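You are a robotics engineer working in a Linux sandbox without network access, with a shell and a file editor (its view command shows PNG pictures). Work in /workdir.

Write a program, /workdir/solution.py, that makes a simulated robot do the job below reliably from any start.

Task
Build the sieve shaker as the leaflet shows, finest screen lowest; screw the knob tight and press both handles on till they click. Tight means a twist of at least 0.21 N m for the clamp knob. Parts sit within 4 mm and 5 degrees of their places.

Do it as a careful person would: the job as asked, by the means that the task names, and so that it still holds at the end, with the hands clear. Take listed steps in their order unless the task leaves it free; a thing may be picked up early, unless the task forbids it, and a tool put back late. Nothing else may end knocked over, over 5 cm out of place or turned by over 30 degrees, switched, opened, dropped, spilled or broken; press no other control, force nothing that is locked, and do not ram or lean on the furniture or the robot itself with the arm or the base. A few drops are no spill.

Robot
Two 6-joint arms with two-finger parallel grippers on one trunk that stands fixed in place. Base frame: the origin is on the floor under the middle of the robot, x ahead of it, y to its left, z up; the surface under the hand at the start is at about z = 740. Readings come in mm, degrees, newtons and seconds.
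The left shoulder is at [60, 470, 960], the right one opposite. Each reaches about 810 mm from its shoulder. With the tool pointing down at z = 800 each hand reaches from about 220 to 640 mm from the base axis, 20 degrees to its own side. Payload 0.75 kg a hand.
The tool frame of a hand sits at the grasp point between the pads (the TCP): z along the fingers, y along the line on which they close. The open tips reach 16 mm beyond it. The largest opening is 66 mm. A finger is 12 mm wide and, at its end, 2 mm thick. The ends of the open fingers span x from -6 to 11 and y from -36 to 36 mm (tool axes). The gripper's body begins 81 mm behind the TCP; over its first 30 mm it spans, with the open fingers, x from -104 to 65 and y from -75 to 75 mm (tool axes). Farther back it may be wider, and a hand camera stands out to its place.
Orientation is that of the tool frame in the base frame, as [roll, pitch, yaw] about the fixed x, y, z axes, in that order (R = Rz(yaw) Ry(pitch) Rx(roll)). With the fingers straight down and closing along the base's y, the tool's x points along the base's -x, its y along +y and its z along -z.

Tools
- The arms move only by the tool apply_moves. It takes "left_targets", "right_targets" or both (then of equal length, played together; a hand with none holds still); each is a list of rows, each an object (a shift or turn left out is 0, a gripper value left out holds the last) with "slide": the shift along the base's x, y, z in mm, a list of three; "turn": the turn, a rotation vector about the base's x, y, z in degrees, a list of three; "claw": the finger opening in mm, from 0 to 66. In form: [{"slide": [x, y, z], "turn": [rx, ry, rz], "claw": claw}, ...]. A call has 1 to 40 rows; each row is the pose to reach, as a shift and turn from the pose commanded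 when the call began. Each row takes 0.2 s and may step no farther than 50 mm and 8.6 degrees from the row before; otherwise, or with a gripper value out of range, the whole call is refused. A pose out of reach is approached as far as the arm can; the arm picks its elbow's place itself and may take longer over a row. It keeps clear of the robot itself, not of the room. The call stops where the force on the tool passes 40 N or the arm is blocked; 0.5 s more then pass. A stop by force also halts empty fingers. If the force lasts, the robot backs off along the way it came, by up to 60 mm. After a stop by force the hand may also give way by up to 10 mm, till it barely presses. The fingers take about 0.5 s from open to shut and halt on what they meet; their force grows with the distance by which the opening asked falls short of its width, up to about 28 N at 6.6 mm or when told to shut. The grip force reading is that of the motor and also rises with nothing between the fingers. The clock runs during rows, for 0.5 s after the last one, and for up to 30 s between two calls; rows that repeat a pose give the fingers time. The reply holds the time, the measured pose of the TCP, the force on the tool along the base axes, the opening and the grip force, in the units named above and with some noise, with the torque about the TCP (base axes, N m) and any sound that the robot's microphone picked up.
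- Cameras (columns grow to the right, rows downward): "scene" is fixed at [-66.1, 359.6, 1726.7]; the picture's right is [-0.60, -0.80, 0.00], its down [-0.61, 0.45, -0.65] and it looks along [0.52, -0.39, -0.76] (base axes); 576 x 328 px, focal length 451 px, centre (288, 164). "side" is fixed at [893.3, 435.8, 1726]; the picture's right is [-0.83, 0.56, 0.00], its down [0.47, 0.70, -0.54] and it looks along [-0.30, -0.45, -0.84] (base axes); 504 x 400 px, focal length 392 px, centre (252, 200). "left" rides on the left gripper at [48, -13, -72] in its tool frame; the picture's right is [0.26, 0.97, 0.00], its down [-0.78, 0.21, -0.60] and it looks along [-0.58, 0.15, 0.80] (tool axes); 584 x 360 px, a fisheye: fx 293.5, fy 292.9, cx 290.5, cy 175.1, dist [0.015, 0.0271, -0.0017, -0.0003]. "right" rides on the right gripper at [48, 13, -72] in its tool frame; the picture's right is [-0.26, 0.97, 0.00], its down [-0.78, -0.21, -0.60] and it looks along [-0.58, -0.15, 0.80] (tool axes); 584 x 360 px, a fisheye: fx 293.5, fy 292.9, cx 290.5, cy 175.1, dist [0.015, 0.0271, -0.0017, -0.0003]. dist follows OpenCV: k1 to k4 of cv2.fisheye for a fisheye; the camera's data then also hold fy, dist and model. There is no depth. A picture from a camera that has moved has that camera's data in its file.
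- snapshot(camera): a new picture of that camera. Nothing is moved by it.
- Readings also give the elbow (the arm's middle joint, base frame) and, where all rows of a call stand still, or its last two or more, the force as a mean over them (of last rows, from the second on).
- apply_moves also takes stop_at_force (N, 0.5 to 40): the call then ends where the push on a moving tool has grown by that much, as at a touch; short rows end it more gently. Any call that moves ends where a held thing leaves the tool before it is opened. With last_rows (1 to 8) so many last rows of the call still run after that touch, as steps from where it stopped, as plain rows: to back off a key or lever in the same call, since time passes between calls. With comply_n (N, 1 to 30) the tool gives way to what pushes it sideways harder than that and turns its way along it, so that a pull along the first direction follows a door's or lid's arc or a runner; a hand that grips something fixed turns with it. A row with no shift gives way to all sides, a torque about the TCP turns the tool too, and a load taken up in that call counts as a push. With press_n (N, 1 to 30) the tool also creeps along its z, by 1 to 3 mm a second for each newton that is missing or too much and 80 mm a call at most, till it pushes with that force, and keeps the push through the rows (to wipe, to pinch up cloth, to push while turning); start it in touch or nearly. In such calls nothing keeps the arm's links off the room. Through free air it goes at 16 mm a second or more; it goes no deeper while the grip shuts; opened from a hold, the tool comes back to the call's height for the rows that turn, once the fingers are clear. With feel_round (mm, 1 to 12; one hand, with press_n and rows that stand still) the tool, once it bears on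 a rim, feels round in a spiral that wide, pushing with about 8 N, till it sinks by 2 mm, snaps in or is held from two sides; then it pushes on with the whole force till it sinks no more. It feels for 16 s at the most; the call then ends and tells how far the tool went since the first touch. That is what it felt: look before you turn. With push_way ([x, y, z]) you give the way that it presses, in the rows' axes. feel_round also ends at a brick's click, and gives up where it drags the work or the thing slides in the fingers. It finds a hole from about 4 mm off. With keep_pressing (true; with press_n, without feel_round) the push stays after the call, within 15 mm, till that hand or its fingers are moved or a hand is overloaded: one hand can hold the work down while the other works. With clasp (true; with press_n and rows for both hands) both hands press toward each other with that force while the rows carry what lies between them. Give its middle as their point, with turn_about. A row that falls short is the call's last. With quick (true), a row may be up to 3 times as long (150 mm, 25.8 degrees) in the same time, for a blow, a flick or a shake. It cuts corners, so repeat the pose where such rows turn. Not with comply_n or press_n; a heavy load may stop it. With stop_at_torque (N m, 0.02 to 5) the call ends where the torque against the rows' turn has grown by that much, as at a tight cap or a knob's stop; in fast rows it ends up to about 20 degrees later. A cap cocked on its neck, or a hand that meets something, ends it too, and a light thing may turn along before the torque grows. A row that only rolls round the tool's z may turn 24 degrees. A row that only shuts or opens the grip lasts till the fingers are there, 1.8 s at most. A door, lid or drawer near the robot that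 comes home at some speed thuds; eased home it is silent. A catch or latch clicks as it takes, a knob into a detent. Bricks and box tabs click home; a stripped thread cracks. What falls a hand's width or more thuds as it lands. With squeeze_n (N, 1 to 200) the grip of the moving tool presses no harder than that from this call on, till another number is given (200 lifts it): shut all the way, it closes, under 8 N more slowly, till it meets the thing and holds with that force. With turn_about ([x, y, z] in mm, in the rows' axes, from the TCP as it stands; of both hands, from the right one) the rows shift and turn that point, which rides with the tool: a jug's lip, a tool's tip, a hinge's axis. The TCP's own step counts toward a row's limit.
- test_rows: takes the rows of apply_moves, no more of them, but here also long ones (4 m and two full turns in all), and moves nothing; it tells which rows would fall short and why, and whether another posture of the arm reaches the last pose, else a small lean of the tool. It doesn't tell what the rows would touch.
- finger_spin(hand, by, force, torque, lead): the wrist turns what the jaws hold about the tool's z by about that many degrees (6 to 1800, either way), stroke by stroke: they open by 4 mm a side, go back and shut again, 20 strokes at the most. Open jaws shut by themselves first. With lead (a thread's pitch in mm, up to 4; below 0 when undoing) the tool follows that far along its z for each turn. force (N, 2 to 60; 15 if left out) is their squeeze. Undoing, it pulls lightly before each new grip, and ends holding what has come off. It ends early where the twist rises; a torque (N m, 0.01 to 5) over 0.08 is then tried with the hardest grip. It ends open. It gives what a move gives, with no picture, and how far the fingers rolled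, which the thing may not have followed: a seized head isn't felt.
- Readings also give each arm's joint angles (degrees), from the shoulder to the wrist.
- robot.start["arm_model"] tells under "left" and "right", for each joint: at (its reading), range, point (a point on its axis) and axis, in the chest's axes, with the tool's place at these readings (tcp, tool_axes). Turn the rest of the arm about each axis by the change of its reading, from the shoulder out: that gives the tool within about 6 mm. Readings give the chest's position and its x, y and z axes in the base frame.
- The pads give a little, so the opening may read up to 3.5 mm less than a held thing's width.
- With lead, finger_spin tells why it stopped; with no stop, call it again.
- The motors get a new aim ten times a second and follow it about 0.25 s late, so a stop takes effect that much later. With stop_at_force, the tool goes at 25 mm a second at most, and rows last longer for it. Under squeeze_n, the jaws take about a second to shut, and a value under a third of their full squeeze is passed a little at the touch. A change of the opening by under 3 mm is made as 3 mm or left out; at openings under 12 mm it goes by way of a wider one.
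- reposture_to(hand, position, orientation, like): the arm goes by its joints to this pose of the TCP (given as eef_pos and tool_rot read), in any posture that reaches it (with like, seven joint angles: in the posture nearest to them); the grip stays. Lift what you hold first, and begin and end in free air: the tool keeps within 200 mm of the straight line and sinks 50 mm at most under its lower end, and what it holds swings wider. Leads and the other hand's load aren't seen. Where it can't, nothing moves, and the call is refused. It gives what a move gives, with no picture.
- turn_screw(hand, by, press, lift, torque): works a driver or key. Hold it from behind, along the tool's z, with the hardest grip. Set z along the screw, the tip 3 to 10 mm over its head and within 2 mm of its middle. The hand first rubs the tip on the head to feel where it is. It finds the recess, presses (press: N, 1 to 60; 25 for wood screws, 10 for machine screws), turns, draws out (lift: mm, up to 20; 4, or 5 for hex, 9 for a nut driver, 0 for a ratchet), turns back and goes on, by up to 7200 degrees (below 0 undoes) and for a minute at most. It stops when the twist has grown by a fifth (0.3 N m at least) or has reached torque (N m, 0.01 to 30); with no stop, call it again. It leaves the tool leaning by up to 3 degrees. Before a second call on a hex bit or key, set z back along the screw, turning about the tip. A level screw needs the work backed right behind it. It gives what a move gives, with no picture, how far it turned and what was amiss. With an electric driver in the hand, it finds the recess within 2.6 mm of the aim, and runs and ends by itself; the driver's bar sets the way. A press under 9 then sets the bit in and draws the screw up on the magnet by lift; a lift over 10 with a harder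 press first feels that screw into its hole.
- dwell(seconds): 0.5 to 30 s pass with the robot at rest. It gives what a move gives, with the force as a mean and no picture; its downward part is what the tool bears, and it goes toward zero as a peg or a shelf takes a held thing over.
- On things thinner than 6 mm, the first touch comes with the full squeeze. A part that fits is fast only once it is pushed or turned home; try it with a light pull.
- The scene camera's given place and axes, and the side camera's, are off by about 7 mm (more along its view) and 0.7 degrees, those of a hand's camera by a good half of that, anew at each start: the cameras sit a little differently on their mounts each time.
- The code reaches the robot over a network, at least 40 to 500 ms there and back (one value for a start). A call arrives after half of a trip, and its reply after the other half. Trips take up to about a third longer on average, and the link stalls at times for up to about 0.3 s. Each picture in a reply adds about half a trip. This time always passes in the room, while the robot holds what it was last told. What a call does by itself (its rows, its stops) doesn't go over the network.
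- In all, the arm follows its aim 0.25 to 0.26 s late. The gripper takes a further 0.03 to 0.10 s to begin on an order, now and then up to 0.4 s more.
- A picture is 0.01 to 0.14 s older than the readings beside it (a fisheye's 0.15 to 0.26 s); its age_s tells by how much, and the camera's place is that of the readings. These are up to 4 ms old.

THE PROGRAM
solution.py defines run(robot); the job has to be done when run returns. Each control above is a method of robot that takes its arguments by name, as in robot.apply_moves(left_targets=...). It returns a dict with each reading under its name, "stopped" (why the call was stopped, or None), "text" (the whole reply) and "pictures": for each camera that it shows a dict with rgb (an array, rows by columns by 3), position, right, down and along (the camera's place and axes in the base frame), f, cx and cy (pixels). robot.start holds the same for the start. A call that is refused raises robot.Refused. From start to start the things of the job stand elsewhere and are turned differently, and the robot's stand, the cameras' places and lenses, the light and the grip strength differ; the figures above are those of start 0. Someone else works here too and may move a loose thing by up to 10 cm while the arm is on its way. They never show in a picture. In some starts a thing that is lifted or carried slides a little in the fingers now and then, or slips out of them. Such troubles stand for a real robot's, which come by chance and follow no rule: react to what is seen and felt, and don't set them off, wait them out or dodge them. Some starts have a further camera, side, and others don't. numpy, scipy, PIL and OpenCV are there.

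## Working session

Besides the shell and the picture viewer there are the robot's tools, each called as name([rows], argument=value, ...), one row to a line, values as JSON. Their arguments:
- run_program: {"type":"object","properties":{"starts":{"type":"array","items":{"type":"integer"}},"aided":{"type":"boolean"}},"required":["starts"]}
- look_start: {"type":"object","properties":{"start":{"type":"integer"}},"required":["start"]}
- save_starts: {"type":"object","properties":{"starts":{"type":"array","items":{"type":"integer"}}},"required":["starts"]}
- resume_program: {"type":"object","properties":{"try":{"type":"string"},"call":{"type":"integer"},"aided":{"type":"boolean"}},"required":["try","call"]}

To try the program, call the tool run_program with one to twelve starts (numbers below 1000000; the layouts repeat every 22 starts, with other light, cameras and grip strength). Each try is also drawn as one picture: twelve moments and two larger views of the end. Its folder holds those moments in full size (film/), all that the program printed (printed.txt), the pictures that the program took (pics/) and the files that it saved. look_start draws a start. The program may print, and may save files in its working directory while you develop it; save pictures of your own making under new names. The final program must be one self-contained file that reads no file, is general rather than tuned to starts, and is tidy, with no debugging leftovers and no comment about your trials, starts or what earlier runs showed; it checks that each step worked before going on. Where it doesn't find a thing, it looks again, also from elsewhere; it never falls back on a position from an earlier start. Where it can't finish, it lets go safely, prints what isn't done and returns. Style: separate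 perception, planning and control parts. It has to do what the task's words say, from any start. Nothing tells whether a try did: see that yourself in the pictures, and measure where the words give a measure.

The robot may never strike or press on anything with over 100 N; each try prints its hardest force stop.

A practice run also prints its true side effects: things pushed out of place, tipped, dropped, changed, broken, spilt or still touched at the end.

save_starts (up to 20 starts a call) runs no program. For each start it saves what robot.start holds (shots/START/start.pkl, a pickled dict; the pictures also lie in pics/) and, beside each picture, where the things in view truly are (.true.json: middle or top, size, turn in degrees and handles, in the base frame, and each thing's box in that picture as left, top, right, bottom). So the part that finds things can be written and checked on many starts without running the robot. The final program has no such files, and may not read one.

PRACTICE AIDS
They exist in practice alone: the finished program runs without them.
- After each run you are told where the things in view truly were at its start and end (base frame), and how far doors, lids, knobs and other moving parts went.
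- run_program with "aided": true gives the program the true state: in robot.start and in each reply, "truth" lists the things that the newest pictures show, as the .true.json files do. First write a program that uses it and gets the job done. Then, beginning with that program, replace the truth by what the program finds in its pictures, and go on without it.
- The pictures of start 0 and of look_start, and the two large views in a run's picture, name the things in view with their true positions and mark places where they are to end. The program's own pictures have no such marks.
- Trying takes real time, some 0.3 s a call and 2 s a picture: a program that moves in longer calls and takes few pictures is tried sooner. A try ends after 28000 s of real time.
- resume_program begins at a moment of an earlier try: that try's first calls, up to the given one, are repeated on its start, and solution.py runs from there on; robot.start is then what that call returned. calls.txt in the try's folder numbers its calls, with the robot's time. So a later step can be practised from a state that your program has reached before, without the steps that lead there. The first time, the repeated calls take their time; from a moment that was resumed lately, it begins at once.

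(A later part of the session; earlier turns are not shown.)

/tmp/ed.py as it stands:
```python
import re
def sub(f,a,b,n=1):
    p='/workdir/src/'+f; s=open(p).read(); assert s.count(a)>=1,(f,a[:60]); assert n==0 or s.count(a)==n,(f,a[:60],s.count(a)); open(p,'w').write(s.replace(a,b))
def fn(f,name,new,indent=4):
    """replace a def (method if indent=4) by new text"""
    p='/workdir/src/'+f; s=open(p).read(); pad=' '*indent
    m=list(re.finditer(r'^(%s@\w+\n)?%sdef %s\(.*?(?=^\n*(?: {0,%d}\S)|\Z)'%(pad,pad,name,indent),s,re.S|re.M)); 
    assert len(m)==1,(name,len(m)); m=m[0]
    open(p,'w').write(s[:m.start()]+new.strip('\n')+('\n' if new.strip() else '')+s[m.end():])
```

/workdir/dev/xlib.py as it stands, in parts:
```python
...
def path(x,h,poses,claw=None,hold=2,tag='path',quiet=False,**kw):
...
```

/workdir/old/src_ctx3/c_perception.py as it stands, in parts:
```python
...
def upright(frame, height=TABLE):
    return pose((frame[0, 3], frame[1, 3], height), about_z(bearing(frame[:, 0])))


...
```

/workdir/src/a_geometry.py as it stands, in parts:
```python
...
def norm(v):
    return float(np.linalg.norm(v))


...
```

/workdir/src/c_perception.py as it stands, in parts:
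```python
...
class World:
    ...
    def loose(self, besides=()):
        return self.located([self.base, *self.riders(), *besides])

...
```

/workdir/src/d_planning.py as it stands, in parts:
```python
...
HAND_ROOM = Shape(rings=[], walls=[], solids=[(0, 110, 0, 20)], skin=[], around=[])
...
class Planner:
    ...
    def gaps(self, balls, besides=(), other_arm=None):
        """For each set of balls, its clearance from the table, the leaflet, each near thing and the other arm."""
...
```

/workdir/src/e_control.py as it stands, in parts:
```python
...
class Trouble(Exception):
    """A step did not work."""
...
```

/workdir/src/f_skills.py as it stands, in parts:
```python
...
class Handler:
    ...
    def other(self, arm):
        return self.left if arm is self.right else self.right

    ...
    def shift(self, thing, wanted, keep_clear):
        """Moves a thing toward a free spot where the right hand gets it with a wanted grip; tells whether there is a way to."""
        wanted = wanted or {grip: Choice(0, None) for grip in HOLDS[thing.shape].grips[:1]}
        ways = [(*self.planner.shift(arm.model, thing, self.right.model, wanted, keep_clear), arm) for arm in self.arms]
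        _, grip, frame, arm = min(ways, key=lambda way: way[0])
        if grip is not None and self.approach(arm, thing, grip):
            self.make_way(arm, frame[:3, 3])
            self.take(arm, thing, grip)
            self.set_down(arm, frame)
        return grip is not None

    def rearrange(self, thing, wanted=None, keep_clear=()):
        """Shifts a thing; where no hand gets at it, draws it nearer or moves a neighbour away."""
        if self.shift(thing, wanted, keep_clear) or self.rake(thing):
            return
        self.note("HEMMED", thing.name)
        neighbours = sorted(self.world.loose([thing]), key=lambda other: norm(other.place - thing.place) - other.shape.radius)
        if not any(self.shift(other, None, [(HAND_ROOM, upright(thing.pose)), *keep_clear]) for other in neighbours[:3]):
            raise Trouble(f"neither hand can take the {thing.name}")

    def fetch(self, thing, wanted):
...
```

```bash
cd /workdir; cat src/e_control.py; cat src/b_parts.py
```

```text
# ======================================================================================
# Control: moving an arm
# ======================================================================================

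class Trouble(Exception):
    """A step did not work."""


class Link:
    """Calls the robot and keeps its newest readings."""

    def __init__(self, robot):
        self.robot = robot
        self.readings = robot.start
        self.clicked = False

    def call(self, name, **arguments):
        try:
            self.readings = getattr(self.robot, name)(**arguments)
        except self.robot.Refused as refusal:
            raise Trouble(f"the robot refused {name}: {refusal}")
        self.clicked |= any("heard" in line and ("snap" in line or "click" in line) for line in self.readings["text"].splitlines())
        return self.readings

    def picture(self, camera):
        return self.robot.snapshot(camera=camera)["pictures"][camera]


class Arm:
    """Moves one arm to true poses, allowing for the sag and the friction of its joints."""

    SAG = np.array([0.0, 0.135, 0.13, 0.6, 0.2, 0.0])
    FRICTION = np.array([0.08, 0.3, 0.3, 0.17, 0.18, 0.2])
    FRICTION_BY_LOAD = np.array([0.0, 0.05, 0.02, 0.0, 0.0, 0.0])

    def __init__(self, link, side):
        self.link, self.side = link, side
        self.model = ArmModel(side)
        self.aim = self.read_pose()
        self.aim_known = self.shut = False
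        self.load = self.load_grip = self.load_pose = None

    def reading(self, name):
        return self.link.readings[f"{self.side}_{name}"]

    def read_pose(self):
        return pose(self.reading("eef_pos"), Rotation.from_euler("xyz", self.reading("tool_rot"), degrees=True).as_matrix())

    def joints(self):
        return self.model.read_joints(self.read_pose())

    def pose(self):
        return self.model.true_pose(self.joints())

    def width(self):
        return float(self.reading("width"))

    def holds(self):
        """Whether the fingers are still shut on their load."""
        return self.width() > 0.5 * HOLDS[self.load.shape].width - 1

    def held(self):
        """The pose of the load."""
        return self.pose() @ self.load_pose

    def carrying(self, frame):
        """The tool's pose that gives the load this pose."""
        return frame @ inverse(self.load_pose)

    def twist(self):
        """The torque about the vertical that the hand meets, in N m."""
        return float(self.reading("wrist_torque")[2])

    def hand_balls(self, opening=None):
        """Balls in the tool's frame for the hand and for what it holds."""
        balls = gripper_balls(self.model, self.width() if opening is None else opening)
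        if self.load is None:
            return balls
        shape = self.load.shape
        rims = np.vstack([ring_points(shape.radius - 2, height, int(6 + shape.radius / 3))[0] for height in (2, shape.height / 2)]
                         + [ring_points(0.6 * shape.radius, 2, 12)[0], [(0, 0, 2), (0, 0, shape.height - 2)]])
        return np.vstack([balls, np.c_[apply(self.load_pose, rims), np.full(len(rims), 2)]])

    def balls(self):
        return arm_balls(self.model, self.joints(), gripper_balls(self.model, self.width()))

    def _aim_for(self, joints, sense, push=0.0):
        load = self.model.weight_torques(joints) + self.model.push_torques(joints, push * UP)
        lead = sense * (self.FRICTION + self.FRICTION_BY_LOAD * abs(load)) - self.SAG * load
        return self.model.read_pose(joints + lead)

    def anchor(self):
        """In free air: commands the present pose outright, since rows count from the commanded one."""
        if not self.aim_known:
            aim = self._aim_for(self.joints(), 0)
            self.link.call("reposture_to", hand=self.side, position=aim[:3, 3].tolist(), like=list(self.reading("joint angles")),
                           orientation=Rotation.from_matrix(aim[:3, :3]).as_euler("xyz", degrees=True).tolist())
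            self.aim, self.aim_known = aim, True

    def lose_aim(self):
        self.aim, self.aim_known = self._aim_for(self.joints(), 0), False

    def send(self, aims, claw=None, **options):
        """Plays commanded poses, one a row."""
        for first in range(0, len(aims), 40):
            batch = aims[first:first + 40]
            rows = [{"slide": (aim[:3, 3] - self.aim[:3, 3]).tolist(), "turn": turn_of(aim[:3, :3] @ self.aim[:3, :3].T).tolist()}
                    for aim in batch]
            if claw is not None:
                rows, self.shut = [dict(row, claw=float(claw)) for row in rows], claw == 0
            reply = self.link.call("apply_moves", **{self.side + "_targets": rows}, **options)
            if reply["stopped"]:
                self.lose_aim()
                raise Trouble(f"the {self.side} arm was stopped: {reply['stopped']}")
            self.aim, self.aim_known = batch[-1], self.aim_known and "out of reach" not in reply["text"]

    def follow(self, path, claw=None, rest=1, relax=False):
        """Runs through joint readings, one a row.  Relaxed, it ends with no strain against friction."""
        aims, previous, last_aim, sense = [], self.joints(), self.aim, np.zeros(6)
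        for joints in path:
            # A joint has to be led by its friction; one that stands already right is left alone.
            moving = abs(joints - previous) > 0.03
            sense = np.where(moving, np.sign(joints - previous), sense)
            previous = np.where(moving, joints, previous)
            aim = self._aim_for(joints, sense)
            step = difference(last_aim, aim)
            pieces = int(np.ceil(max(norm(step[:3]) / 48, norm(step[3:]) / 8.2, 1)))
            aims += [blend(last_aim, aim, (k + 1) / pieces) for k in range(pieces)]
            last_aim = aim
        self.send(aims + [last_aim] * rest + ([self._aim_for(path[-1], 0)] if relax else []), claw)

    def trace(self, tools, **options):
        """Runs through true poses, one a row; returns by how much it misses the last."""
        path = [self.model.joints_for(tool) for tool in tools]
        if min(self.model.room(joints) for joints in path) < -7:
            raise Trouble(f"the way leaves the {self.side} arm's reach")
        self.follow(path, **options)
        return self.pose()[:3, 3] - tools[-1][:3, 3]

    def glide(self, tool, step=14.0, **options):
        """Moves along a straight line."""
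        here = self.pose()
        way = difference(here, tool)
        rows = int(max(norm(way[:3]) / step, norm(way[3:]) / 4)) + 1
        return self.trace([blend(here, tool, (k + 1) / rows) for k in range(rows)], **options)

    def settle(self, tool, step=14.0):
        """Goes to a pose in free air, and once more if it ends off it."""
        if norm(self.glide(tool, step, relax=True)) > 1.5:
            self.glide(tool, relax=True)

    def retreat(self, distance):
        """Draws the fingers back along their length, as far as the arm's reach allows."""
        tools = [backed(self.pose(), share * distance) for share in (0.25, 0.5, 0.75, 1)]
        if tools := list(itertools.takewhile(lambda tool: self.model.room(self.model.joints_for(tool)) > -6, tools)):
            self.glide(tools[-1], relax=True)

    def spiral(self, tool, first, last, radius, rows):
        """Sinks from one height over the pose to another in widening circles, so that a part finds its way in."""
        share = np.arange(1, rows + 1) / rows
        radii = radius * np.minimum(1.15 * share, 1) * (share < 1)
        return self.trace([shifted(tool, radii[k] * direction(60 * k) + (first + (last - first) * share[k]) * UP) for k in range(rows)])

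    def press(self, tool, forces):
        """Bears straight down at a pose with each of these forces in turn, one a row."""
        joints = self.model.joints_for(tool)
        self.send([self._aim_for(joints, 0, force) for force in forces])

    def roll(self, angle, step=23.5, **options):
        """Turns the last joint alone."""
        rows = int(abs(angle) / step) + 1
        self.send([self.aim @ pose(axes=about_z(angle * (k + 1) / rows)) for k in range(rows)], **options)

    def grip(self, opening, rows=2):
        self.send([self.aim] * rows, opening)
        return self.width()

    def let_go(self, opening):
        """Takes the strain off the arm where it stands, and opens the fingers."""
        self.follow([self.joints()], rest=0)
        self.grip(opening)


# ======================================================================================
# The parts and the gripper
# ======================================================================================

def ring_points(radius, height, count, centre=(0.0, 0.0)):
    """Points on a level circle, and the tangents there."""
    angle = (np.arange(count) + 0.5) * 2 * np.pi / count
    cos, sin = np.cos(angle), np.sin(angle)
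    return np.c_[centre[0] + radius * cos, centre[1] + radius * sin, np.full(count, height)], np.c_[-sin, cos, np.zeros(count)]


def line_points(first, last, count):
    first, last = np.array(first, float), np.array(last, float)
    share = (np.arange(count)[:, None] + 0.7) / (count + 0.4)
    return first + share * (last - first), np.tile((last - first) / norm(last - first), (count, 1))


def flank_points(wall, eye, count, centre=(0.0, 0.0)):
    """The two lines along which an upright cylinder or cone is seen to end."""
    (low_radius, low), (high_radius, high) = wall
    toward = eye[:2] - centre
    spread = np.degrees(np.arccos(low_radius / max(norm(toward), low_radius + 1)))
    ways = [direction(bearing(toward) + side * spread)[:2] for side in (-1, 1)]
    return [line_points([*(centre + low_radius * way), low], [*(centre + high_radius * way), high], count) for way in ways]


def skin_points(bands):
    """Points on a round part whose +x side faces the eye; a band is (radius, height, middle angle, span, count)."""
    return np.array([radius * direction(middle + span * ((k + 0.5) / count - 0.5)) + height * UP
                     for radius, height, middle, span, count in bands for k in range(count)])


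class Shape:
    """A round part standing on z = 0.

    rings: its circular edges (radius, height).  walls: cylinders seen in outline.
    solids: its material (inner radius, outer radius, bottom, top).
    skin, around: bands that show the part's own colour, and bands that do not.
    lies: how it rests when fallen over (tilt, height of its foot).
    """

    period = 0.0

    def __init__(self, rings, walls, solids, skin, around, lies=()):
        self.rings, self.walls, self.solids, self.lies = rings, walls, solids, lies
        self.skin, self.around = skin_points(skin), skin_points(around)
        self.radius = max(solid[1] for solid in solids)
        self.height = max(solid[3] for solid in solids)

    def edge_groups(self, eye):
        groups = [ring_points(radius, height, int(16 + radius)) for radius, height in self.rings]
        for wall in self.walls:
            groups += flank_points(wall, eye, int(2 + (wall[1][1] - wall[0][1]) / 3.5))
        return groups

    def edges(self, eye):
        """Edge points and their tangents, as they lie for an eye at this place."""
        groups = self.edge_groups(eye)
        return np.vstack([group[0] for group in groups]), np.vstack([group[1] for group in groups])

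    def hides(self, points, eye, swell=-0.25):
        """Which points lie behind the part's material."""
        ray = eye - points
        rise = np.where(abs(ray[:, 2]) < 1e-6, 1e-6, ray[:, 2])
        nearest = -(points[:, :2] * ray[:, :2]).sum(1) / ((ray[:, :2] ** 2).sum(1) + 1e-9)
        hidden = np.zeros(len(points), bool)
        for inner, outer, bottom, top in self.solids:
            ends = (np.array([[bottom - swell], [top + swell]]) - points[:, 2]) / rise
            enter, leave = np.maximum(ends.min(0), 0), np.minimum(ends.max(0), 1)
            shares = np.array([np.clip(nearest, enter, leave), enter, leave])
            radii = np.linalg.norm(points[:, :2] + shares[..., None] * ray[:, :2], axis=2)
            hidden |= (leave > enter) & (radii[0] < outer + swell) & (radii[1:].max(0) > inner - swell)
        return hidden

    def distance(self, points):
        """How far the points are from the part's material."""
        radius, height = np.hypot(points[..., 0], points[..., 1]), points[..., 2]
        return np.min([outside(np.maximum(inner - radius if inner else -1e3, radius - outer), np.maximum(bottom - height, height - top))
                       for inner, outer, bottom, top in self.solids], axis=0)


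def middle_of(shape, frame):
    return apply(frame, shape.height / 2 * UP)


def outside(across, along):
    """The signed distance from a body, given those from its sides and from its ends."""
    return np.hypot(np.maximum(across, 0), np.maximum(along, 0)) + np.minimum(np.maximum(across, along), 0)


class HandleShape(Shape):
    """Only the far half of the rounded top shows as an edge.  The shade of the wood changes at a seam near the foot."""

    SEAM = 22.5

    def edge_groups(self, eye):
        groups = super().edge_groups(eye)
        points, tangents = groups[1]
        far = points[:, :2] @ eye[:2] < 0
        return [groups[0], (points[far], tangents[far])] + groups[2:]


class KnobShape(Shape):
    period = 60.0
    CORNER, HEAD, TOP = 19.0, (15.9, 27.8), 28.5

    def edge_groups(self, eye):
        corners = [self.CORNER * direction(30 + 60 * k) for k in range(7)]
        groups = super().edge_groups(eye)
        for first, second in zip(corners, corners[1:]):
            groups += [line_points(first + height * UP, second + height * UP, 5) for height in self.HEAD]
            groups.append(line_points(first + self.HEAD[0] * UP, first + self.HEAD[1] * UP, 3))
        return groups


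class BaseShape(Shape):
    """The board, long along x, with the rod in its middle and a peg at each end; the rod's edges are ROD's."""

    period = 180.0
    HALF = np.array([124.3, 61.5])
    UNDERSIDE, SHOULDER, DECK = 2.6, 18.3, 20.0
    PIN, ROD_TOP, PEG_TOP, PEG_SPAN = 4.0, 195.0, 39.0, 100.0

    def __init__(self):
        super().__init__([], [], [(0, self.PIN, 0, self.ROD_TOP)], [], [])
        self.skin = np.array([(x, y, self.DECK) for x in np.linspace(-112, 112, 8) for y in (-50, -17, 17, 50)])
        self.around = np.array([(x, y, 0) for x in np.linspace(-110, 110, 6) for y in (-90, 90)]
                               + [(x, y, 0) for x in (-152, 152) for y in (-45, 0, 45)])
        self.radius = norm(self.HALF)
        self.pegs = [np.array([side * self.PEG_SPAN, 0.0]) for side in (-1, 1)]

    def edge_groups(self, eye):
        corners = self.HALF * [(1, 1), (-1, 1), (-1, -1), (1, -1), (1, 1)]
        groups = []
        for first, second in zip(corners, corners[1:]):
            middle = (first + second) / 2
            height = self.UNDERSIDE if (eye[:2] - middle) @ middle > 0 else self.SHOULDER
            groups.append(line_points([*first, height], [*second, height], int(norm(second - first) / 6)))
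        for peg in self.pegs:
            groups += flank_points(((self.PIN, self.DECK + 1), (self.PIN, self.PEG_TOP - 2)), eye, 7, peg)
        return groups

    def distance(self, points):
        height = points[..., 2]
        over = abs(points[..., :2]) - self.HALF
        board = outside(outside(over[..., 0], over[..., 1]), height - self.DECK)
        peg = outside(np.hypot(abs(points[..., 0]) - self.PEG_SPAN, points[..., 1]) - self.PIN, height - self.PEG_TOP)
        return np.minimum(np.minimum(board, peg), super().distance(points))


SCREEN = Shape(rings=[(60.5, 0), (60.5, 14.7), (57.3, 14.7), (11.1, 30.5), (4.2, 30.5)],
               walls=[((11.1, 9), (11.1, 30)), ((60.5, 0), (60.5, 14.7))],
               solids=[(57.3, 60.5, 0, 14.7), (0, 60.5, 0, 7.9), (0, 11.1, 0, 30.5)],
               skin=[(60.5, 7, 0, 140, 8), (57.3, 11, 180, 140, 8), (59, 14.7, 0, 360, 12), (11, 22, 0, 90, 3)],
               around=[(76, 0, 0, 260, 12)])
COVER = Shape(rings=[(60.5, 0), (60.5, 9.0), (15.7, 10), (15.7, 28.0), (4.2, 28.6)],
              walls=[((15.7, 10), (15.7, 28)), ((60.5, 0), (60.5, 9))],
              solids=[(0, 60.5, 0, 9.0), (0, 15.7, 0, 28.0)],
              skin=[(55, 10, 0, 360, 14), (35, 10, 0, 360, 8)], around=[(74, 0, 0, 280, 12)])
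PAN = Shape(rings=[(55, 0), (55, 29.5), (10, 26.8), (4.2, 26.8), (53.5, 1.5)],
            walls=[((10, 3), (10, 26)), ((55, 0), (55, 29.5))],
            solids=[(53.5, 55, 0, 29.5), (0, 55, 0, 1.5), (0, 10, 0, 26.8)],
            skin=[(53, 18, 180, 150, 10), (40, 2, 180, 200, 8), (20, 2, 0, 360, 4), (55, 15, 0, 120, 4)],
            around=[(70, 0, 0, 220, 10), (70, 30, 180, 120, 4)])
HOOP = Shape(rings=[(55, 0), (55, 29.4), (49.4, 29.4), (49.4, 0)], walls=[((55, 0), (55, 29.4))],
             solids=[(49.4, 55, 0, 29.4)],
             skin=[(52.2, 29.4, 0, 360, 16), (49.4, 18, 180, 120, 7), (55, 15, 0, 120, 7)],
             around=[(68, 0, 0, 200, 8), (68, 30, 180, 120, 4), (30, 0, 180, 140, 5)])
WASHER = Shape(rings=[(14, 0), (14, 9.6), (4.2, 9.6)], walls=[((14, 0), (14, 9.6))], solids=[(0, 14, 0, 9.6)],
               skin=[(9.5, 9.6, 0, 360, 8)], around=[(21, 0, 0, 200, 6), (21, 10, 180, 160, 4)], lies=[(90, 14)])
KNOB = KnobShape(rings=[(10.5, 0), (4.2, 0)], walls=[((10.5, 0), (10.5, 15.9))], solids=[(0, 10.5, 0, 15.9), (0, 16.5, 15.9, 27.8)],
                 skin=[(11, 27.8, 0, 360, 8), (17, 22, 0, 100, 3)], around=[(26, 28, 180, 220, 7), (22, 0, 0, 140, 4)],
                 lies=[(70, 10), (93, 17.6)])
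HANDLE = HandleShape(rings=[(12.5, 0), (12.7, 70.6), (4.2, 0)], walls=[((12.5, 0), (14, 68.4))], solids=[(0, 12.3, 0, 68.4), (0, 11, 0, 72)],
                     skin=[(13, z, 0, 80, 2) for z in (8, 22, 36, 50, 64)] + [(6, 72, 0, 360, 3)],
                     around=[(21, z, 0, 360, 2) for z in (10, 35, 60)] + [(22, 72, 180, 100, 2), (21, 0, 0, 100, 2)],
                     lies=[(88, 12.3)])
BASE = BaseShape()
ROD = Shape(rings=[], walls=[((BASE.PIN, BASE.DECK + 1), (BASE.PIN, BASE.ROD_TOP - 2))], solids=BASE.solids, skin=[], around=[])


class Thing:
    """A part and what is known of it: its pose, the point of the base that it is meant for, and its pose there once mounted."""

    def __init__(self, name, shape, colour):
        self.name, self.shape, self.colour = name, shape, colour
        self.pose = self.seat = self.on_base = None

    @property
    def place(self):
        return self.pose[:3, 3]

    @property
    def stands(self):
        return is_standing(self.pose)


FINGER_OUTLINE = np.array([[(9, 0, 15.3), (21.5, 6, -44), (33, 7, -58), (32, 8, -81)],
                           [(9, 2.4, 15.3), (21, 27, -44), (33, 29, -58), (32, 30, -81)],
                           [(-1, 2.4, 15.3), (-22.5, 27, -44), (-28, 28, -58), (-29, 30, -81)],
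                           [(-1, 0, 15.3), (-22.5, 6, -44), (-28, 7, -58), (-29, 8, -81)]], float)


def both_fingers(points, opening):
    """Points of one finger, with y counted from its pad, for each of the two fingers."""
    return [(points + (0, opening / 2, 0)) * (1, side, 1) for side in (1, -1)]


def gripper_balls(model, opening):
    """Balls (x, y, z, radius) in the tool's frame that stand in for the fingers and the hand."""
    finger = np.vstack([np.linspace(first, last, count, endpoint=False) for line in FINGER_OUTLINE
                        for first, last, count in zip(line, line[1:], (12, 3, 3))])
    fingers = np.vstack(both_fingers(finger, opening))
    rail = [(x, y, -98, 18) for x in (-15, 15) for y in np.linspace(-55, 55, 7)]
    bracket = [(x, y, z, 12) for x, z in ((-94, -105), (-74, -118), (-96, -126)) for y in (-10, 0, 10)] + [(-48, 0, -120, 16)]
    rest = [(51, 13 * model.sign, -80, 16), (0, 0, -135, 38), (0, 0, -170, 36), (0, 0, -200, 38)]
    return np.vstack([np.c_[fingers, np.full(len(fingers), 0.5)], rail, bracket, rest])


def arm_balls(model, joints, hand):
    """Balls in the base frame that stand in for the arm with this hand on it."""
    elbow, wrist, _, _ = model.links(joints)
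    limbs = np.vstack([np.linspace(wrist, elbow, 7)[1:], np.linspace(elbow, model.shoulder, 6)[1:]])
    return np.vstack([np.c_[apply(model.true_pose(joints), hand[:, :3]), hand[:, 3]], np.c_[limbs, np.full(len(limbs), 45)]])
```

```bash
cd /workdir; cp -r src old/src_ctx7; python3 - <<'E'
import sys; sys.path.insert(0,'/tmp')
from ed import *
sub('f_skills.py','''        neighbours = sorted(self.world.loose([thing]), key=lambda other: norm(other.place - thing.place) - other.shape.radius)
        if not any(self.shift(other, None, [(HAND_ROOM, upright(thing.pose)), *keep_clear]) for other in neighbours[:3]):
            raise Trouble(f"neither hand can take the {thing.name}")
''','''        gaps = {other: norm(other.place - thing.place) - other.shape.radius for other in self.world.loose([thing])}
        neighbours = [other for other in sorted(gaps, key=gaps.get)[:3] if gaps[other] < HAND_ROOM.radius]
        if not any(self.shift(other, None, [(HAND_ROOM, upright(thing.pose)), *keep_clear]) for other in neighbours):
            thing.pose = None
            raise Trouble(f"neither hand can take the {thing.name}")
''')
sub('f_skills.py','''                return grip
        raise Trouble(f"the {thing.name} could not be fetched")
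''','''                return grip
        thing.pose = None
        raise Trouble(f"the {thing.name} could not be fetched")
''')
E
cat src/c_perception.py
```

```text
# ======================================================================================
# Perception
# ======================================================================================

# Brightness, redness and yellowness (differences of logarithms) against the table's: mean and spread.
COLOURS = {"table": ((0, 0, 0), (0.28, 0.035, 0.055)),
           "board": ((0, 0.18, 0.24), (0.35, 0.04, 0.08)),
           "steel": ((0.25, -0.13, -0.1), (0.3, 0.04, 0.06)),
           "blue": ((0.2, -0.6, -0.62), (0.5, 0.18, 0.15)),
           "yellow": ((0.5, 0.03, 0.95), (0.4, 0.12, 0.35)),
           "red": ((-0.2, 0.7, -0.03), (0.5, 0.22, 0.1)),
           "green": ((0.3, -0.68, 0.31), (0.45, 0.14, 0.1)),
           "beech": ((0.35, 0.05, 0.21), (0.4, 0.06, 0.09)),
           "white": ((0.85, -0.13, -0.19), (0.2, 0.05, 0.08)),
           "black": ((-0.55, -0.14, -0.15), (0.4, 0.05, 0.08)),
           "walnut": ((-0.35, 0.14, 0.13), (0.35, 0.06, 0.08))}

# How far a pose may be off, as x, y, z and the turns about them.
ON_TABLE = np.array([5, 5, 0.7, 0.3, 0.3, 5])
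BEFORE_HAND = np.array([5, 5, 2, 0.3, 0.3, 5])
IN_HAND = np.array([2.5, 2.5, 2.5, 3, 3, 5])
KNOWN = np.array([4, 4, 3, 0.5, 0.5, 2])
SEATED = np.array([2, 2, 3, 0.3, 0.3, 5])
ASKEW = np.array([4, 4, 4, 4, 4, 5])
PROPPED = np.array([6, 6, 7, 9, 9, 5])
ON_ITS_SIDE = np.array([1, 5, 5, 12, 1.5, 1])
UNCALIBRATED = np.array([6, 6, 9, 3.5, 3.5, 5])


class View:
    """One picture from a hand camera, with the arm's joints and the held parts (shape, pose) at that time."""

    def __init__(self, picture, model, joints, opening):
        self.model, self.joints, self.opening = model, joints, opening
        self.focal = np.array([picture["f"], picture.get("fy", picture["f"])])
        self.centre = np.array([picture["cx"], picture["cy"]])
        self.bend = np.r_[np.array(picture["dist"], float)[::-1], 1.0]
        self.rgb = cv2.GaussianBlur(np.asarray(picture["rgb"], np.float32), (0, 0), 0.7)
        self.size = np.array(self.rgb.shape[1::-1])
        self.free = np.ones(self.rgb.shape[:2], np.uint8)
        self.table_tone = None
        self.held = []
        self.forget()

    def forget(self):
        """Drops what was worked out from the picture, and takes the camera's pose anew from the arm's model."""
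        self._edge_maps, self._likeness = {}, None
        self.update_pose()

    def update_pose(self):
        self.pose = self.model.camera_pose(self.joints)
        self.eye = self.pose[:3, 3]

    def lens(self, points):
        """The pixels of points given in the camera's frame."""
        off_axis = np.maximum(np.hypot(points[..., 0], points[..., 1]), 1e-9)
        angle = np.minimum(np.arctan2(off_axis, points[..., 2]), 1.6)
        return points[..., :2] * (angle * np.polyval(self.bend, angle * angle) / off_axis)[..., None] * self.focal + self.centre

    def pixels(self, points):
        return self.lens((points - self.eye) @ self.pose[:3, :3])

    def pixels_and_normals(self, points, tangents):
        pixels = self.pixels(points)
        along = self.pixels(points + 0.05 * tangents) - pixels
        along /= np.maximum(np.linalg.norm(along, axis=-1, keepdims=True), 1e-9)
        return pixels, along[..., ::-1] * (-1, 1)

    def _cells(self, pixels):
        cells = np.clip(np.rint(pixels), 0, self.size - 1).astype(int)
        return cells[..., 1], cells[..., 0]

    def shows(self, pixels):
        return self.free[self._cells(pixels)] > 0

    def mask_robot(self, other_arm):
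        """Marks the picture's rim, the hand's own fingers and the other arm's balls as unusable."""
        self.free[:] = 0
        self.free[2:-2, 2:-2] = 1
        for piece in (FINGER_OUTLINE[:, :2], FINGER_OUTLINE[:, 1:3], FINGER_OUTLINE[:, 2:]):
            for corners in both_fingers(piece.reshape(-1, 3), self.opening):
                filled = np.linspace(corners[:, None], corners[None], 5).reshape(-1, 3)
                outline = cv2.convexHull(np.rint(self.lens(apply(inverse(self.model.seat()), filled))).astype(np.int32))
                cv2.fillConvexPoly(self.free, outline, 0)
        local = apply(inverse(self.pose), other_arm[:, :3])
        for point, pixel, radius in zip(local, self.lens(local), other_arm[:, 3]):
            if point[2] > 0:
                cv2.circle(self.free, tuple(int(c) for c in pixel), int(self.focal[0] * max(radius, 5) / norm(point)), 0, -1)
        self.free = cv2.erode(self.free, np.ones((5, 5), np.uint8))

    def tones(self):
        red, green, blue = np.log(self.rgb + 4).transpose(2, 0, 1)
        return np.dstack([green, red - green, green - blue])

    def shade(self, pixels):
        return np.log(self.rgb[self._cells(pixels)][..., 0] + 4)

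    def table_tones(self):
        """The tones at places where the table is to be seen."""
        places = np.mgrid[340:720:8, -560:400:8, TABLE:TABLE + 1].reshape(3, -1).T
        pixels = self.pixels(places)
        return self.tones()[self._cells(pixels[self.shows(pixels)])]

    def likeness(self, colour, pixels):
        """How likely it is that the pixels have this colour rather than another."""
        if self._likeness is None:
            tones = self.tones() - np.float32(self.table_tone)
            chances = {name: np.exp(-0.5 * (((tones - np.float32(mean)) / np.float32(spread)) ** 2).sum(2)) / np.float32(np.prod(spread))
                       for name, (mean, spread) in COLOURS.items()}
            total = sum(chances.values()) + 0.3
            self._likeness = {name: np.uint8(255 * chance / total + 0.5) * self.free for name, chance in chances.items()}
        return self._likeness[colour][self._cells(pixels)] / 255

    @staticmethod
    def _contrasts(rgb):
        return np.stack([rgb.mean(-1), 2 * (rgb[..., 0] - rgb[..., 1]), 2 * (rgb[..., 1] - rgb[..., 2])], -1)

    def edgeness(self, pixels, normals, blur):
        """From 0 to 1: how clearly an edge runs across these normals near these pixels."""
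        if not self._edge_maps:
            image = self._contrasts(np.log(self.rgb + 25))
            dx, dy = (cv2.Sobel(image, cv2.CV_32F, *order, scale=1 / 8) for order in ((1, 0), (0, 1)))
            xx, xy, yy = (cv2.GaussianBlur((a * b).sum(2), (0, 0), 1.0) for a, b in ((dx, dx), (dx, dy), (dy, dy)))
            ways = [(np.cos(k * np.pi / 8), np.sin(k * np.pi / 8)) for k in range(8)]
            across = np.array([c * c * xx + 2 * c * s * xy + s * s * yy for c, s in ways], np.float32)
            self._edge_maps[0] = np.uint8(255 * np.clip((3 * across - 2 * (xx + yy)) / (xx + yy + 0.03 ** 2), 0, 1)) * self.free
        if blur not in self._edge_maps:
            self._edge_maps[blur] = np.array([cv2.GaussianBlur(layer, (0, 0), blur) for layer in self._edge_maps[0]])
        way = np.rint(np.arctan2(normals[..., 1], normals[..., 0]) * 8 / np.pi).astype(int) % 8
        return self._edge_maps[blur][(way, *self._cells(pixels))] / 255

    def nearest_edges(self, pixels, normals, reach):
        """The offset along each normal of the best edge within reach, and a weight for it."""
        offsets = np.arange(-reach - 1, reach + 1.01, 0.5)
        profile = 0
        for aside in (-1, 0, 1):
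            grid = np.float32((pixels + aside * normals[:, ::-1] * (-1, 1))[:, None] + normals[:, None] * offsets[:, None])
            profile = profile + cv2.remap(self.rgb, grid[..., 0], grid[..., 1], cv2.INTER_CUBIC, borderMode=cv2.BORDER_REPLICATE) / 3
        profile = self._contrasts(profile) / (profile.mean((1, 2), keepdims=True) + 25)
        slope = np.linalg.norm(profile[:, 2:] - profile[:, :-2], axis=2)
        before, here, after, offsets = slope[:, :-2], slope[:, 1:-1], slope[:, 2:], offsets[2:-2]
        merit = np.where((here >= after) & (here > before), np.sqrt(here) * np.exp(-(offsets / reach) ** 2), 0)
        best = (np.arange(len(pixels)), merit.argmax(1))
        refined = 0.25 * (before - after)[best] / np.minimum((before - 2 * here + after)[best], -1e-9)
        return offsets[best[1]] + np.clip(refined, -0.5, 0.5), (merit[best] > 0) * here[best] / (here[best] + 0.04)


FINGER_EDGES = (((9.0, -0.1, 15.0), (-0.9, -0.1, 15.1), 4, 45), ((-0.9, -0.1, 15.1), (-21.7, 5.65, -41.9), 24, 33),
                ((8.6, 2.3, 15.35), (18.3, 23.1, -33.1), 24, 0), ((2.9, 2.0, -4.6), (10.4, 5.9, -42.3), 16, 45))


def measure_seat(model, views):
    """Finds how the camera sits on the hand from the fingers' edges in its pictures."""
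    outlines = []
    for view in views:
        view.free[:] = 1
        groups = [(line_points(*both_fingers(np.array([first, last]), view.opening)[finger], count))
                  for first, last, count, least_opening in FINGER_EDGES for finger in (0, 1)
                  if view.opening >= least_opening or (finger == 0) != (model.sign > 0)]
        outlines.append([np.vstack(part) for part in zip(*groups)])

    def project(view, outline, step):
        view.pose = pose(model.drawn_seat[:3, 3] + step[:3], turn(step[3:]) @ model.drawn_seat[:3, :3])
        view.eye = view.pose[:3, 3]
        return view.pixels_and_normals(*outline)

    shifts = np.mgrid[-10:10.1, -10:10.1, -10:10.1].reshape(3, -1).T
    merit = -0.0003 * (shifts ** 2).sum(1)
    for view, (points, tangents) in zip(views, outlines):
        seen = project(view, (points - shifts[:, None], tangents), np.zeros(6))
        merit += view.edgeness(*seen, 3).mean(1) / len(views)
    step, spread = np.r_[shifts[merit.argmax()], 0, 0, 0], model.ERROR_SPREAD[model.SEAT]
    for reach in (8, 6, 4, 3, 2, 2):
        information, pull = np.diag(spread ** -2.0), -step / spread ** 2
        for view, outline in zip(views, outlines):
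            pixels, normals = project(view, outline, step)
            offsets, weights = view.nearest_edges(pixels, normals, reach)
            weights = weights ** 2 / (1 + (5 * offsets / reach) ** 2) ** 2 * ((pixels > 4) & (pixels < view.size - 5)).all(1) / 4
            slopes = np.array([((project(view, outline, step + 0.01 * e)[0] - pixels) * normals).sum(1) / 0.01 for e in np.eye(6)])
            information, pull = information + (slopes * weights) @ slopes.T, pull + slopes @ (weights * offsets)
        step = step + np.linalg.solve(information, pull)
    model.error[model.SEAT] = step
    for view in views:
        view.forget()


class Fit:
    """A pose found in a picture, with how well edges and colour bear it out."""

    def __init__(self, found, edges=0.0, colour=0.0, seen=0.0, information=None, pull=None):
        self.pose, self.edges, self.colour, self.seen = found, edges, colour, seen
        self.information, self.pull = information, pull

    @property
    def merit(self):
        return self.edges + 0.5 * self.colour


Edges = collections.namedtuple("Edges", "points tangents own seen")
Hit = collections.namedtuple("Hit", "weight view fit spread middle")


def visible_edges(view, members, frame, others):
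    """The edges, in the given frame, of a rigid group of (shape, pose in that frame); `own` marks the first member's."""
    eye = apply(inverse(frame), view.eye)
    found = []
    for index, (shape, seat) in enumerate(members):
        points, tangents = shape.edges(apply(inverse(seat), eye))
        points, tangents = apply(seat, points), tangents @ seat[:3, :3].T
        keep = np.ones(len(points), bool)
        for other, (body, place) in enumerate(members):
            keep &= ~body.hides(apply(inverse(place), points), apply(inverse(place), eye), -0.25 if other == index else -0.1)
        found.append((points[keep], tangents[keep], np.full(keep.sum(), index == 0)))
    points, tangents, own = (np.concatenate(part) for part in zip(*found))
    world = apply(frame, points)
    keep = view.shows(view.pixels(world))
    for body, place in others:
        keep &= ~body.hides(apply(inverse(place), world), apply(inverse(place), view.eye), 1.0)
    return Edges(points[keep], tangents[keep], own[keep], keep.mean())


def thinned(edges, count):
    """So many points with their tangents, half of them the first member's where it has enough."""
    order = np.random.default_rng(0).permutation(len(edges.points))
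    own, rest = order[edges.own[order]], order[~edges.own[order]]
    some = np.r_[own[:count // 2], rest, own[count // 2:]][:count]
    return edges.points[some], edges.tangents[some]


def colour_match(view, thing, places, axes):
    """How much more the thing's colour shows on it than around it, were it at these places with these axes."""
    up = np.broadcast_to(axes[..., 2], places.shape)
    across = np.cross(up, axes[..., 0] if thing.shape is BASE else view.eye - places)
    across /= np.linalg.norm(across, axis=1, keepdims=True)
    facing = np.stack([np.cross(across, up), across, up], 1)
    shares = []
    for points, colours in ((thing.shape.skin, {thing.colour}), (thing.shape.around, {thing.colour, "white"})):
        pixels = view.pixels(places[:, None] + points @ facing)
        shares.append(sum(view.likeness(colour, pixels) for colour in colours).sum(1)
                      / np.maximum(view.shows(pixels).sum(1), 0.6 * len(points)))
    return shares[0] - shares[1]


def fit(view, thing, guess, spread, others=(), riders=()):
    """Fits a thing (with the things that ride on it) to a picture, starting from a guessed pose."""
    members = [(thing.shape, np.eye(4))] + list(riders)
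    edges = visible_edges(view, members, guess, others)
    if len(edges.points) < 12:
        return Fit(guess)
    frame = nudged(guess, scatter_search(view, thing, guess, spread, *thinned(edges, 120)))
    pixel = norm(view.eye - frame[:3, 3]) / view.focal[0]
    for reach in (4, 3, 2, 1.5):
        reach *= max(1.0, 0.5 / pixel)
        points, tangents, own, seen = visible_edges(view, members, frame, others)
        if len(points) < 12:
            return Fit(guess)
        pixels, normals = view.pixels_and_normals(apply(frame, points), tangents @ frame[:3, :3].T)
        offsets, strengths = view.nearest_edges(pixels, normals, reach)
        shifts = np.array([((view.pixels(apply(frame, points + 0.01 * e)) - pixels) * normals).sum(1) / 0.01 for e in np.eye(3)]).T
        slopes = np.c_[shifts, np.radians(np.cross(points, shifts))]
        step, strayed = np.zeros(6), difference(guess, frame)
        for _ in range(3):
            left = offsets - slopes @ step
            weights = strengths ** 2 / (1 + (2.5 * left / reach) ** 2) ** 2 / max(1.0, 0.5 / pixel) ** 2
            information = (slopes.T * weights) @ slopes
            step = np.linalg.solve(information + np.diag(spread ** -2.0), slopes.T @ (weights * offsets) - strayed / spread ** 2)
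        frame = nudged(frame, step)
    clarity = view.edgeness(*view.pixels_and_normals(apply(frame, points), tangents @ frame[:3, :3].T), 0)
    clarity = min(clarity.mean(), clarity[own].mean() if own.sum() >= 20 else 1)
    colour = colour_match(view, thing, frame[None, :3, 3], frame[:3, :3])[0]
    return Fit(frame, clarity, colour, seen, information, slopes.T @ (weights * (offsets - slopes @ step)))
< truncated lines 272-333 >
...s.max(0)
    while len(found) < count and merit.max() > 0.12:
        best = merit.argmax()
        found.append(shifted(rests[merits[:, best].argmax()], spots[best]))
        merit[np.linalg.norm(spots - spots[best], axis=1) < max(thing.shape.radius, 30)] = 0
    return found


def right_way_round(views, frame):
    """A lying handle's pose or its reverse, whichever has the seam where the shade of the wood changes."""
    def seam_step(view, frame):
        side = bearing(apply(inverse(frame), view.eye))
        bands = [skin_points([(12.5, HANDLE.SEAM + way * off, side, 90, 7) for off in (2, 3.5, 5)]) for way in (-1, 1)]
        under, over = (view.shade(view.pixels(apply(frame, band))) for band in bands)
        return abs(np.median(under - over))

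    reverse = frame @ pose(HANDLE.height * UP, about_y(180))
    return max((frame, reverse), key=lambda frame: sum(seam_step(view, frame) for view in views))


class Sighting:
    """Where a thing lay relative to a hand camera, kept for calibrating the arm."""

    def __init__(self, view, thing, found):
        self.model, self.joints, self.thing = view.model, view.joints, thing
        information = found.information + np.diag(np.array([30, 30, 30, 8, 8, 8.0]) ** -2)
        self.seen = inverse(view.pose) @ nudged(found.pose, np.linalg.solve(information, found.pull))
        slack = 0.4 + 0.002 * norm(self.seen[:3, 3])
        covariance = 2 * np.linalg.inv(information) + np.diag(np.array([slack] * 3 + [0.35] * 3) ** 2)
        self.whiten = np.linalg.cholesky(np.linalg.inv(covariance)).T

    def misfit(self, camera, stand):
        """The weighted gap to a thing that stands on the table at x, y and heading."""
        found = camera @ self.seen
        heading = bearing(found[:, 0])
        heading += wrapped(stand[2] - heading, 180) if self.thing.shape is BASE else 0
        return self.whiten @ difference(found, pose((stand[0], stand[1], TABLE), about_z(heading)))


def calibrate(models, sightings, rounds):
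    """Fits the arms' errors so that all sightings put each thing at one place, flat on the table."""
    count = ArmModel.SEAT.start
    things = list(dict.fromkeys(sighting.thing for sighting in sightings))
    stands = np.zeros((len(things), 3))
    for index, thing in enumerate(things):
        seen = [s.model.camera_pose(s.joints) @ s.seen for s in sightings if s.thing is thing]
        stands[index] = *np.median([found[:2, 3] for found in seen], 0), bearing(seen[-1][:, 0])
    spread = np.r_[np.tile(ArmModel.ERROR_SPREAD[:count], len(models)), np.full(stands.size, 1e3)]
    for remaining in range(rounds, 0, -1):
        information = np.diag(spread ** -2.0)
        pull = -np.r_[np.concatenate([model.error[:count] for model in models]), np.zeros(stands.size)] / spread ** 2
        cameras = {}
        for s in sightings:
            if id(s.joints) not in cameras:
                tweaks = np.vstack([0 * s.model.error, 0.01 * np.eye(len(s.model.error))[:count]])
                cameras[id(s.joints)] = [s.model.camera_pose(s.joints, s.model.error + tweak) for tweak in tweaks]
            camera, *tweaked = cameras[id(s.joints)]
            stand = stands[things.index(s.thing)]
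            gap = s.misfit(camera, stand)
            slopes = (np.array([s.misfit(other, stand) for other in tweaked] + [s.misfit(camera, stand + e) for e in 0.01 * np.eye(3)]) - gap) / 0.01
            cells = np.r_[models.index(s.model) * count + np.arange(count), len(models) * count + 3 * things.index(s.thing) + np.arange(3)]
            weight = 1 / (1 + gap @ gap / (3.0 * remaining) ** 2)
            information[np.ix_(cells, cells)] += weight * slopes @ slopes.T
            pull[cells] -= weight * slopes @ gap
        step = np.linalg.solve(information, pull)
        for index, model in enumerate(models):
            model.error[:count] += step[index * count:(index + 1) * count]
        stands += step[len(models) * count:].reshape(-1, 3)


class World:
    """What the hand cameras have shown of the parts."""

    CELL = 5.0
    CORNER = np.array([200.0, -800.0])

    def __init__(self, models):
        self.models = models
        self.base = Thing("base", BASE, "board")
        self.screens = [Thing(f"{grade} screen", SCREEN, colour)
                        for grade, colour in (("fine", "blue"), ("medium", "yellow"), ("coarse", "red"))]
        self.cover, self.pan = Thing("cover", COVER, "green"), Thing("pan", PAN, "steel")
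        self.hoops = [Thing("hoop", HOOP, "beech") for _ in range(3)]
        self.washer, self.knob = Thing("washer", WASHER, "white"), Thing("knob", KNOB, "black")
        self.handles = [Thing("handle", HANDLE, "walnut") for _ in range(2)]
        self.things = [*self.screens, self.cover, self.base, *self.hoops, self.pan, self.washer, self.knob, *self.handles]
        self.sightings = []
        self.table_tones = {}
        self.leaflet_distance = np.full((160, 300), 1e3, np.float32)

    def located(self, besides=()):
        return [thing for thing in self.things if thing.pose is not None and thing not in besides]

    def riders(self):
        return [thing for thing in self.things if thing.on_base is not None]

    def loose(self, besides=()):
        return self.located([self.base, *self.riders(), *besides])

    def put(self, thing, frame):
        thing.pose = frame
        if thing is self.base:
            for rider in self.riders():
                rider.pose = frame @ rider.on_base

    def stand_base(self, frame, anchor=(0, 0, 0)):
        """Stands the base upright, keeping this point of it where a measured pose has it."""
        level = upright(frame)
        self.put(self.base, shifted(level, apply(frame, anchor) - apply(level, anchor)))

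    def attach(self, thing, on_base):
        thing.on_base, thing.pose = on_base, self.base.pose @ on_base

    def members(self, thing):
        """What moves with a thing, as (shape, pose on it)."""
        return [(ROD, np.eye(4))] + [(rider.shape, rider.on_base) for rider in self.riders()] if thing is self.base else []

    def fit(self, view, thing, guess, spread):
        """Fits a thing, allowing for what hides it; the base is fitted with all that is on it."""
        others = self.located([thing] + (self.riders() if thing is self.base else []))
        spread = spread * [1, 1, 1, 1, 1, 4 if thing is self.knob else 1]
        return fit(view, thing, guess, spread, [(other.shape, other.pose) for other in others] + view.held, self.members(thing))

    @staticmethod
    def credible(thing, found, least_seen=0.3):
        plain = thing.shape in (PAN, KNOB, BASE)
        return found.seen >= least_seen and found.edges >= (0.33 if plain else 0.42) and found.merit >= (0.5 if plain else 0.6)

    def track(self, view, thing, spread=BEFORE_HAND):
        """Looks for a thing near where it was; tells whether it is there."""
        stands = thing.stands
        found = self.fit(view, thing, upright(thing.pose), spread) if stands else self.fit(view, thing, thing.pose, ASKEW)
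        if self.credible(thing, found):
            self.put(thing, upright(found.pose, min(found.pose[2, 3], TABLE + 5)) if stands else found.pose)
        return self.credible(thing, found)

    def fit_base(self, view):
        """Fits the base with all that is on it, near where it was or else as far off as it may have been moved."""
        base, level = self.base, upright(self.base.pose)
        fits = [self.fit(view, base, level, BEFORE_HAND)]
        if fits[0].edges < 0.48:
            guesses = sweep(view, base, self.members(base), [spun(level, angle) for angle in range(-90, 90, 6)], 114, 6)
            fits += [self.fit(view, base, guess, BEFORE_HAND) for guess in guesses[:5]]
        return max(fits, key=lambda found: found.edges * min(found.seen, 0.5))

    def fit_seated(self, view, thing, seat):
        """Fits the base and a part near its seat in one picture; the part is askew where that fits clearly better."""
        guess = pose(seat, upright(inverse(self.base.pose) @ thing.pose)[:3, :3])
        base = self.fit(view, self.base, self.base.pose, KNOWN)
        if base.edges < 0.43 or base.seen < 0.1:
            return Fit(None)
        self.stand_base(base.pose, seat)
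        level, askew = (self.fit(view, thing, base.pose @ guess, spread) for spread in (SEATED, ASKEW))
        found = askew if askew.edges > level.edges + 0.05 else level
        found.pose = self.base.pose @ inverse(base.pose) @ found.pose
        return found

    def is_taken(self, thing, frame):
        """Whether another thing is known to be where this one would."""
        core = apply(frame, ring_points(np.clip(0.5 * thing.shape.radius, 7, 30), 5, 8)[0])
        for other in self.located([thing]):
            apart = other.place - frame[:3, 3]
            if norm(apart[:2]) < min(other.shape.radius, 55) and abs(apart[2]) < (15 if other.shape is thing.shape else 6):
                return True
            if other.shape.distance(apply(inverse(other.pose), core)).min() < 0:
                return True
        return False

    def guesses(self, view, thing, anyhow):
        """Poses at which to try a thing, with their spreads: upright on the table, or anyhow, also on its seat."""
        for rests, spread in postures(thing.shape)[:None if anyhow else 1]:
            free = [guess for guess in candidates(view, thing, 30 if anyhow else 7, rests) if not self.is_taken(thing, guess)]
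            for guess in free[:6 if anyhow else 3]:
                if spread is ON_ITS_SIDE:
                    spot = np.r_[middle_of(thing.shape, guess)[:2], TABLE]
                    yield from ((guess, spread) for guess in sweep(view, thing, [], [shifted(rest, spot) for rest in rests], 24, 3)[:2])
                else:
                    yield guess, spread
        if anyhow and thing.seat is not None:
            yield self.base.pose @ pose(thing.seat), KNOWN

    def hits(self, thing, tries):
        """Fits a thing for each view, guess and spread; keeps the fits that may be true, the best last."""
        hits = []
        for view, guess, spread in tries:
            found = self.fit(view, thing, guess, spread)
            likely = self.credible(thing, found, 0.5) or spread is KNOWN and found.edges > 0.45
            if likely and not self.is_taken(thing, found.pose) and self.leaflet_gap(found.pose[:2, 3]) > 0:
                weight = found.merit ** 3 * found.seen * (0.75 if spread is PROPPED else 1)
                hits.append(Hit(weight, view, found, spread, middle_of(thing.shape, found.pose)))
        return sorted(hits, key=lambda hit: hit.weight)

    def search(self, views, thing, anyhow=False):
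        """Looks for a thing all over the table in these pictures; returns the fits of the pose that most agree on."""
        def agree(one, other):
            return one.spread is other.spread and norm(one.middle - other.middle) < 8 and tilt(inverse(one.fit.pose) @ other.fit.pose) < 15

        hits = self.hits(thing, [(view, *guess) for view in views for guess in self.guesses(view, thing, anyhow)])
        if anyhow:
            hits += self.hits(thing, [(view, hit.fit.pose, hit.spread) for hit in hits[-8:] for view in views if view is not hit.view])
            hits.sort(key=lambda hit: hit.weight)
        groups = [{hit.view: hit for hit in hits if agree(hit, centre)}.values() for centre in hits]
        group = max((group for group in groups if len(group) > anyhow), key=lambda group: sum(hit.weight for hit in group), default=[])
        if group:
            best = max(group, key=lambda hit: hit.fit.seen * hit.fit.edges / norm(hit.view.eye - hit.middle)).fit.pose
            if thing.shape is HANDLE and tilt(best) > 60:
                best = right_way_round([hit.view for hit in group], best)
            self.put(thing, upright(best) if is_standing(best) else best)
        return {hit.view: hit.fit for hit in group}

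    def survey(self, views):
        """Finds all the parts, and calibrates the arms further on each large one."""
        self.first_calibration(views)
        self.map_leaflet(views)
        for thing in self.things:
            fits = self.search(views, thing)
            if fits and thing.shape.radius > 40:
                self.sightings += [Sighting(view, thing, found) for view, found in fits.items() if found.seen > 0.55 and found.edges > 0.45]
                self.recalibrate(views, 2)
        for thing in self.located():
            for view in sorted(views, key=lambda view: -norm(view.eye - thing.place))[-4:]:
                self.track(view, thing, ON_TABLE)

    def first_calibration(self, views):
        """Calibrates the arms on the brightly coloured discs, which can be found while the cameras are far off."""
        levels = [pose(height * UP) for height in range(-54, 55, 18)]
        for model in self.models:
            own = [view for view in views if view.model is model]
            self.table_tones[model] = np.median(np.vstack([view.table_tones() for view in own]), 0)
        for view in views:
            view.table_tone = self.table_tones[view.model]
            for thing in self.screens + [self.cover]:
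                fits = [fit(view, thing, guess, UNCALIBRATED) for guess in candidates(view, thing, 2, levels)]
                found = max(fits, key=lambda found: found.merit, default=Fit(None))
                if found.seen > 0.6 and found.edges > 0.52 and found.colour > 0.5:
                    self.sightings.append(Sighting(view, thing, found))
        self.recalibrate(views, 5)

    def recalibrate(self, views, rounds):
        if self.sightings:
            calibrate(self.models, self.sightings, rounds)
        for view in views:
            view.update_pose()

    def map_leaflet(self, views):
        """Marks the ground that shows as white paper in most of the pictures."""
        cells = np.indices(self.leaflet_distance.shape).transpose(1, 2, 0) * self.CELL + self.CORNER
        places = np.dstack([cells, np.full(cells.shape[:2], TABLE)])
        paper = shown = 0
        for view in views:
            pixels = view.pixels(places)
            paper, shown = paper + view.likeness("white", pixels), shown + view.shows(pixels)
        covered = cv2.morphologyEx(np.uint8((paper > 0.6 * shown) & (shown > 1)), cv2.MORPH_CLOSE, np.ones((5, 5), np.uint8))
        count, labels, stats, _ = cv2.connectedComponentsWithStats(covered * (cells[..., 0] > 600).astype(np.uint8))
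        if count > 1:
            ground = np.ones(covered.shape, np.uint8)
            cv2.fillConvexPoly(ground, cv2.convexHull(cv2.findNonZero(np.uint8(labels == 1 + stats[1:, cv2.CC_STAT_AREA].argmax()))), 0)
            self.leaflet_distance = self.CELL * cv2.distanceTransform(ground, cv2.DIST_L2, 5)

    def leaflet_gap(self, points):
        cells = np.clip(np.rint((points[..., :2] - self.CORNER) / self.CELL), 0, np.array(self.leaflet_distance.shape) - 1).astype(int)
        return self.leaflet_distance[cells[..., 0], cells[..., 1]]
```

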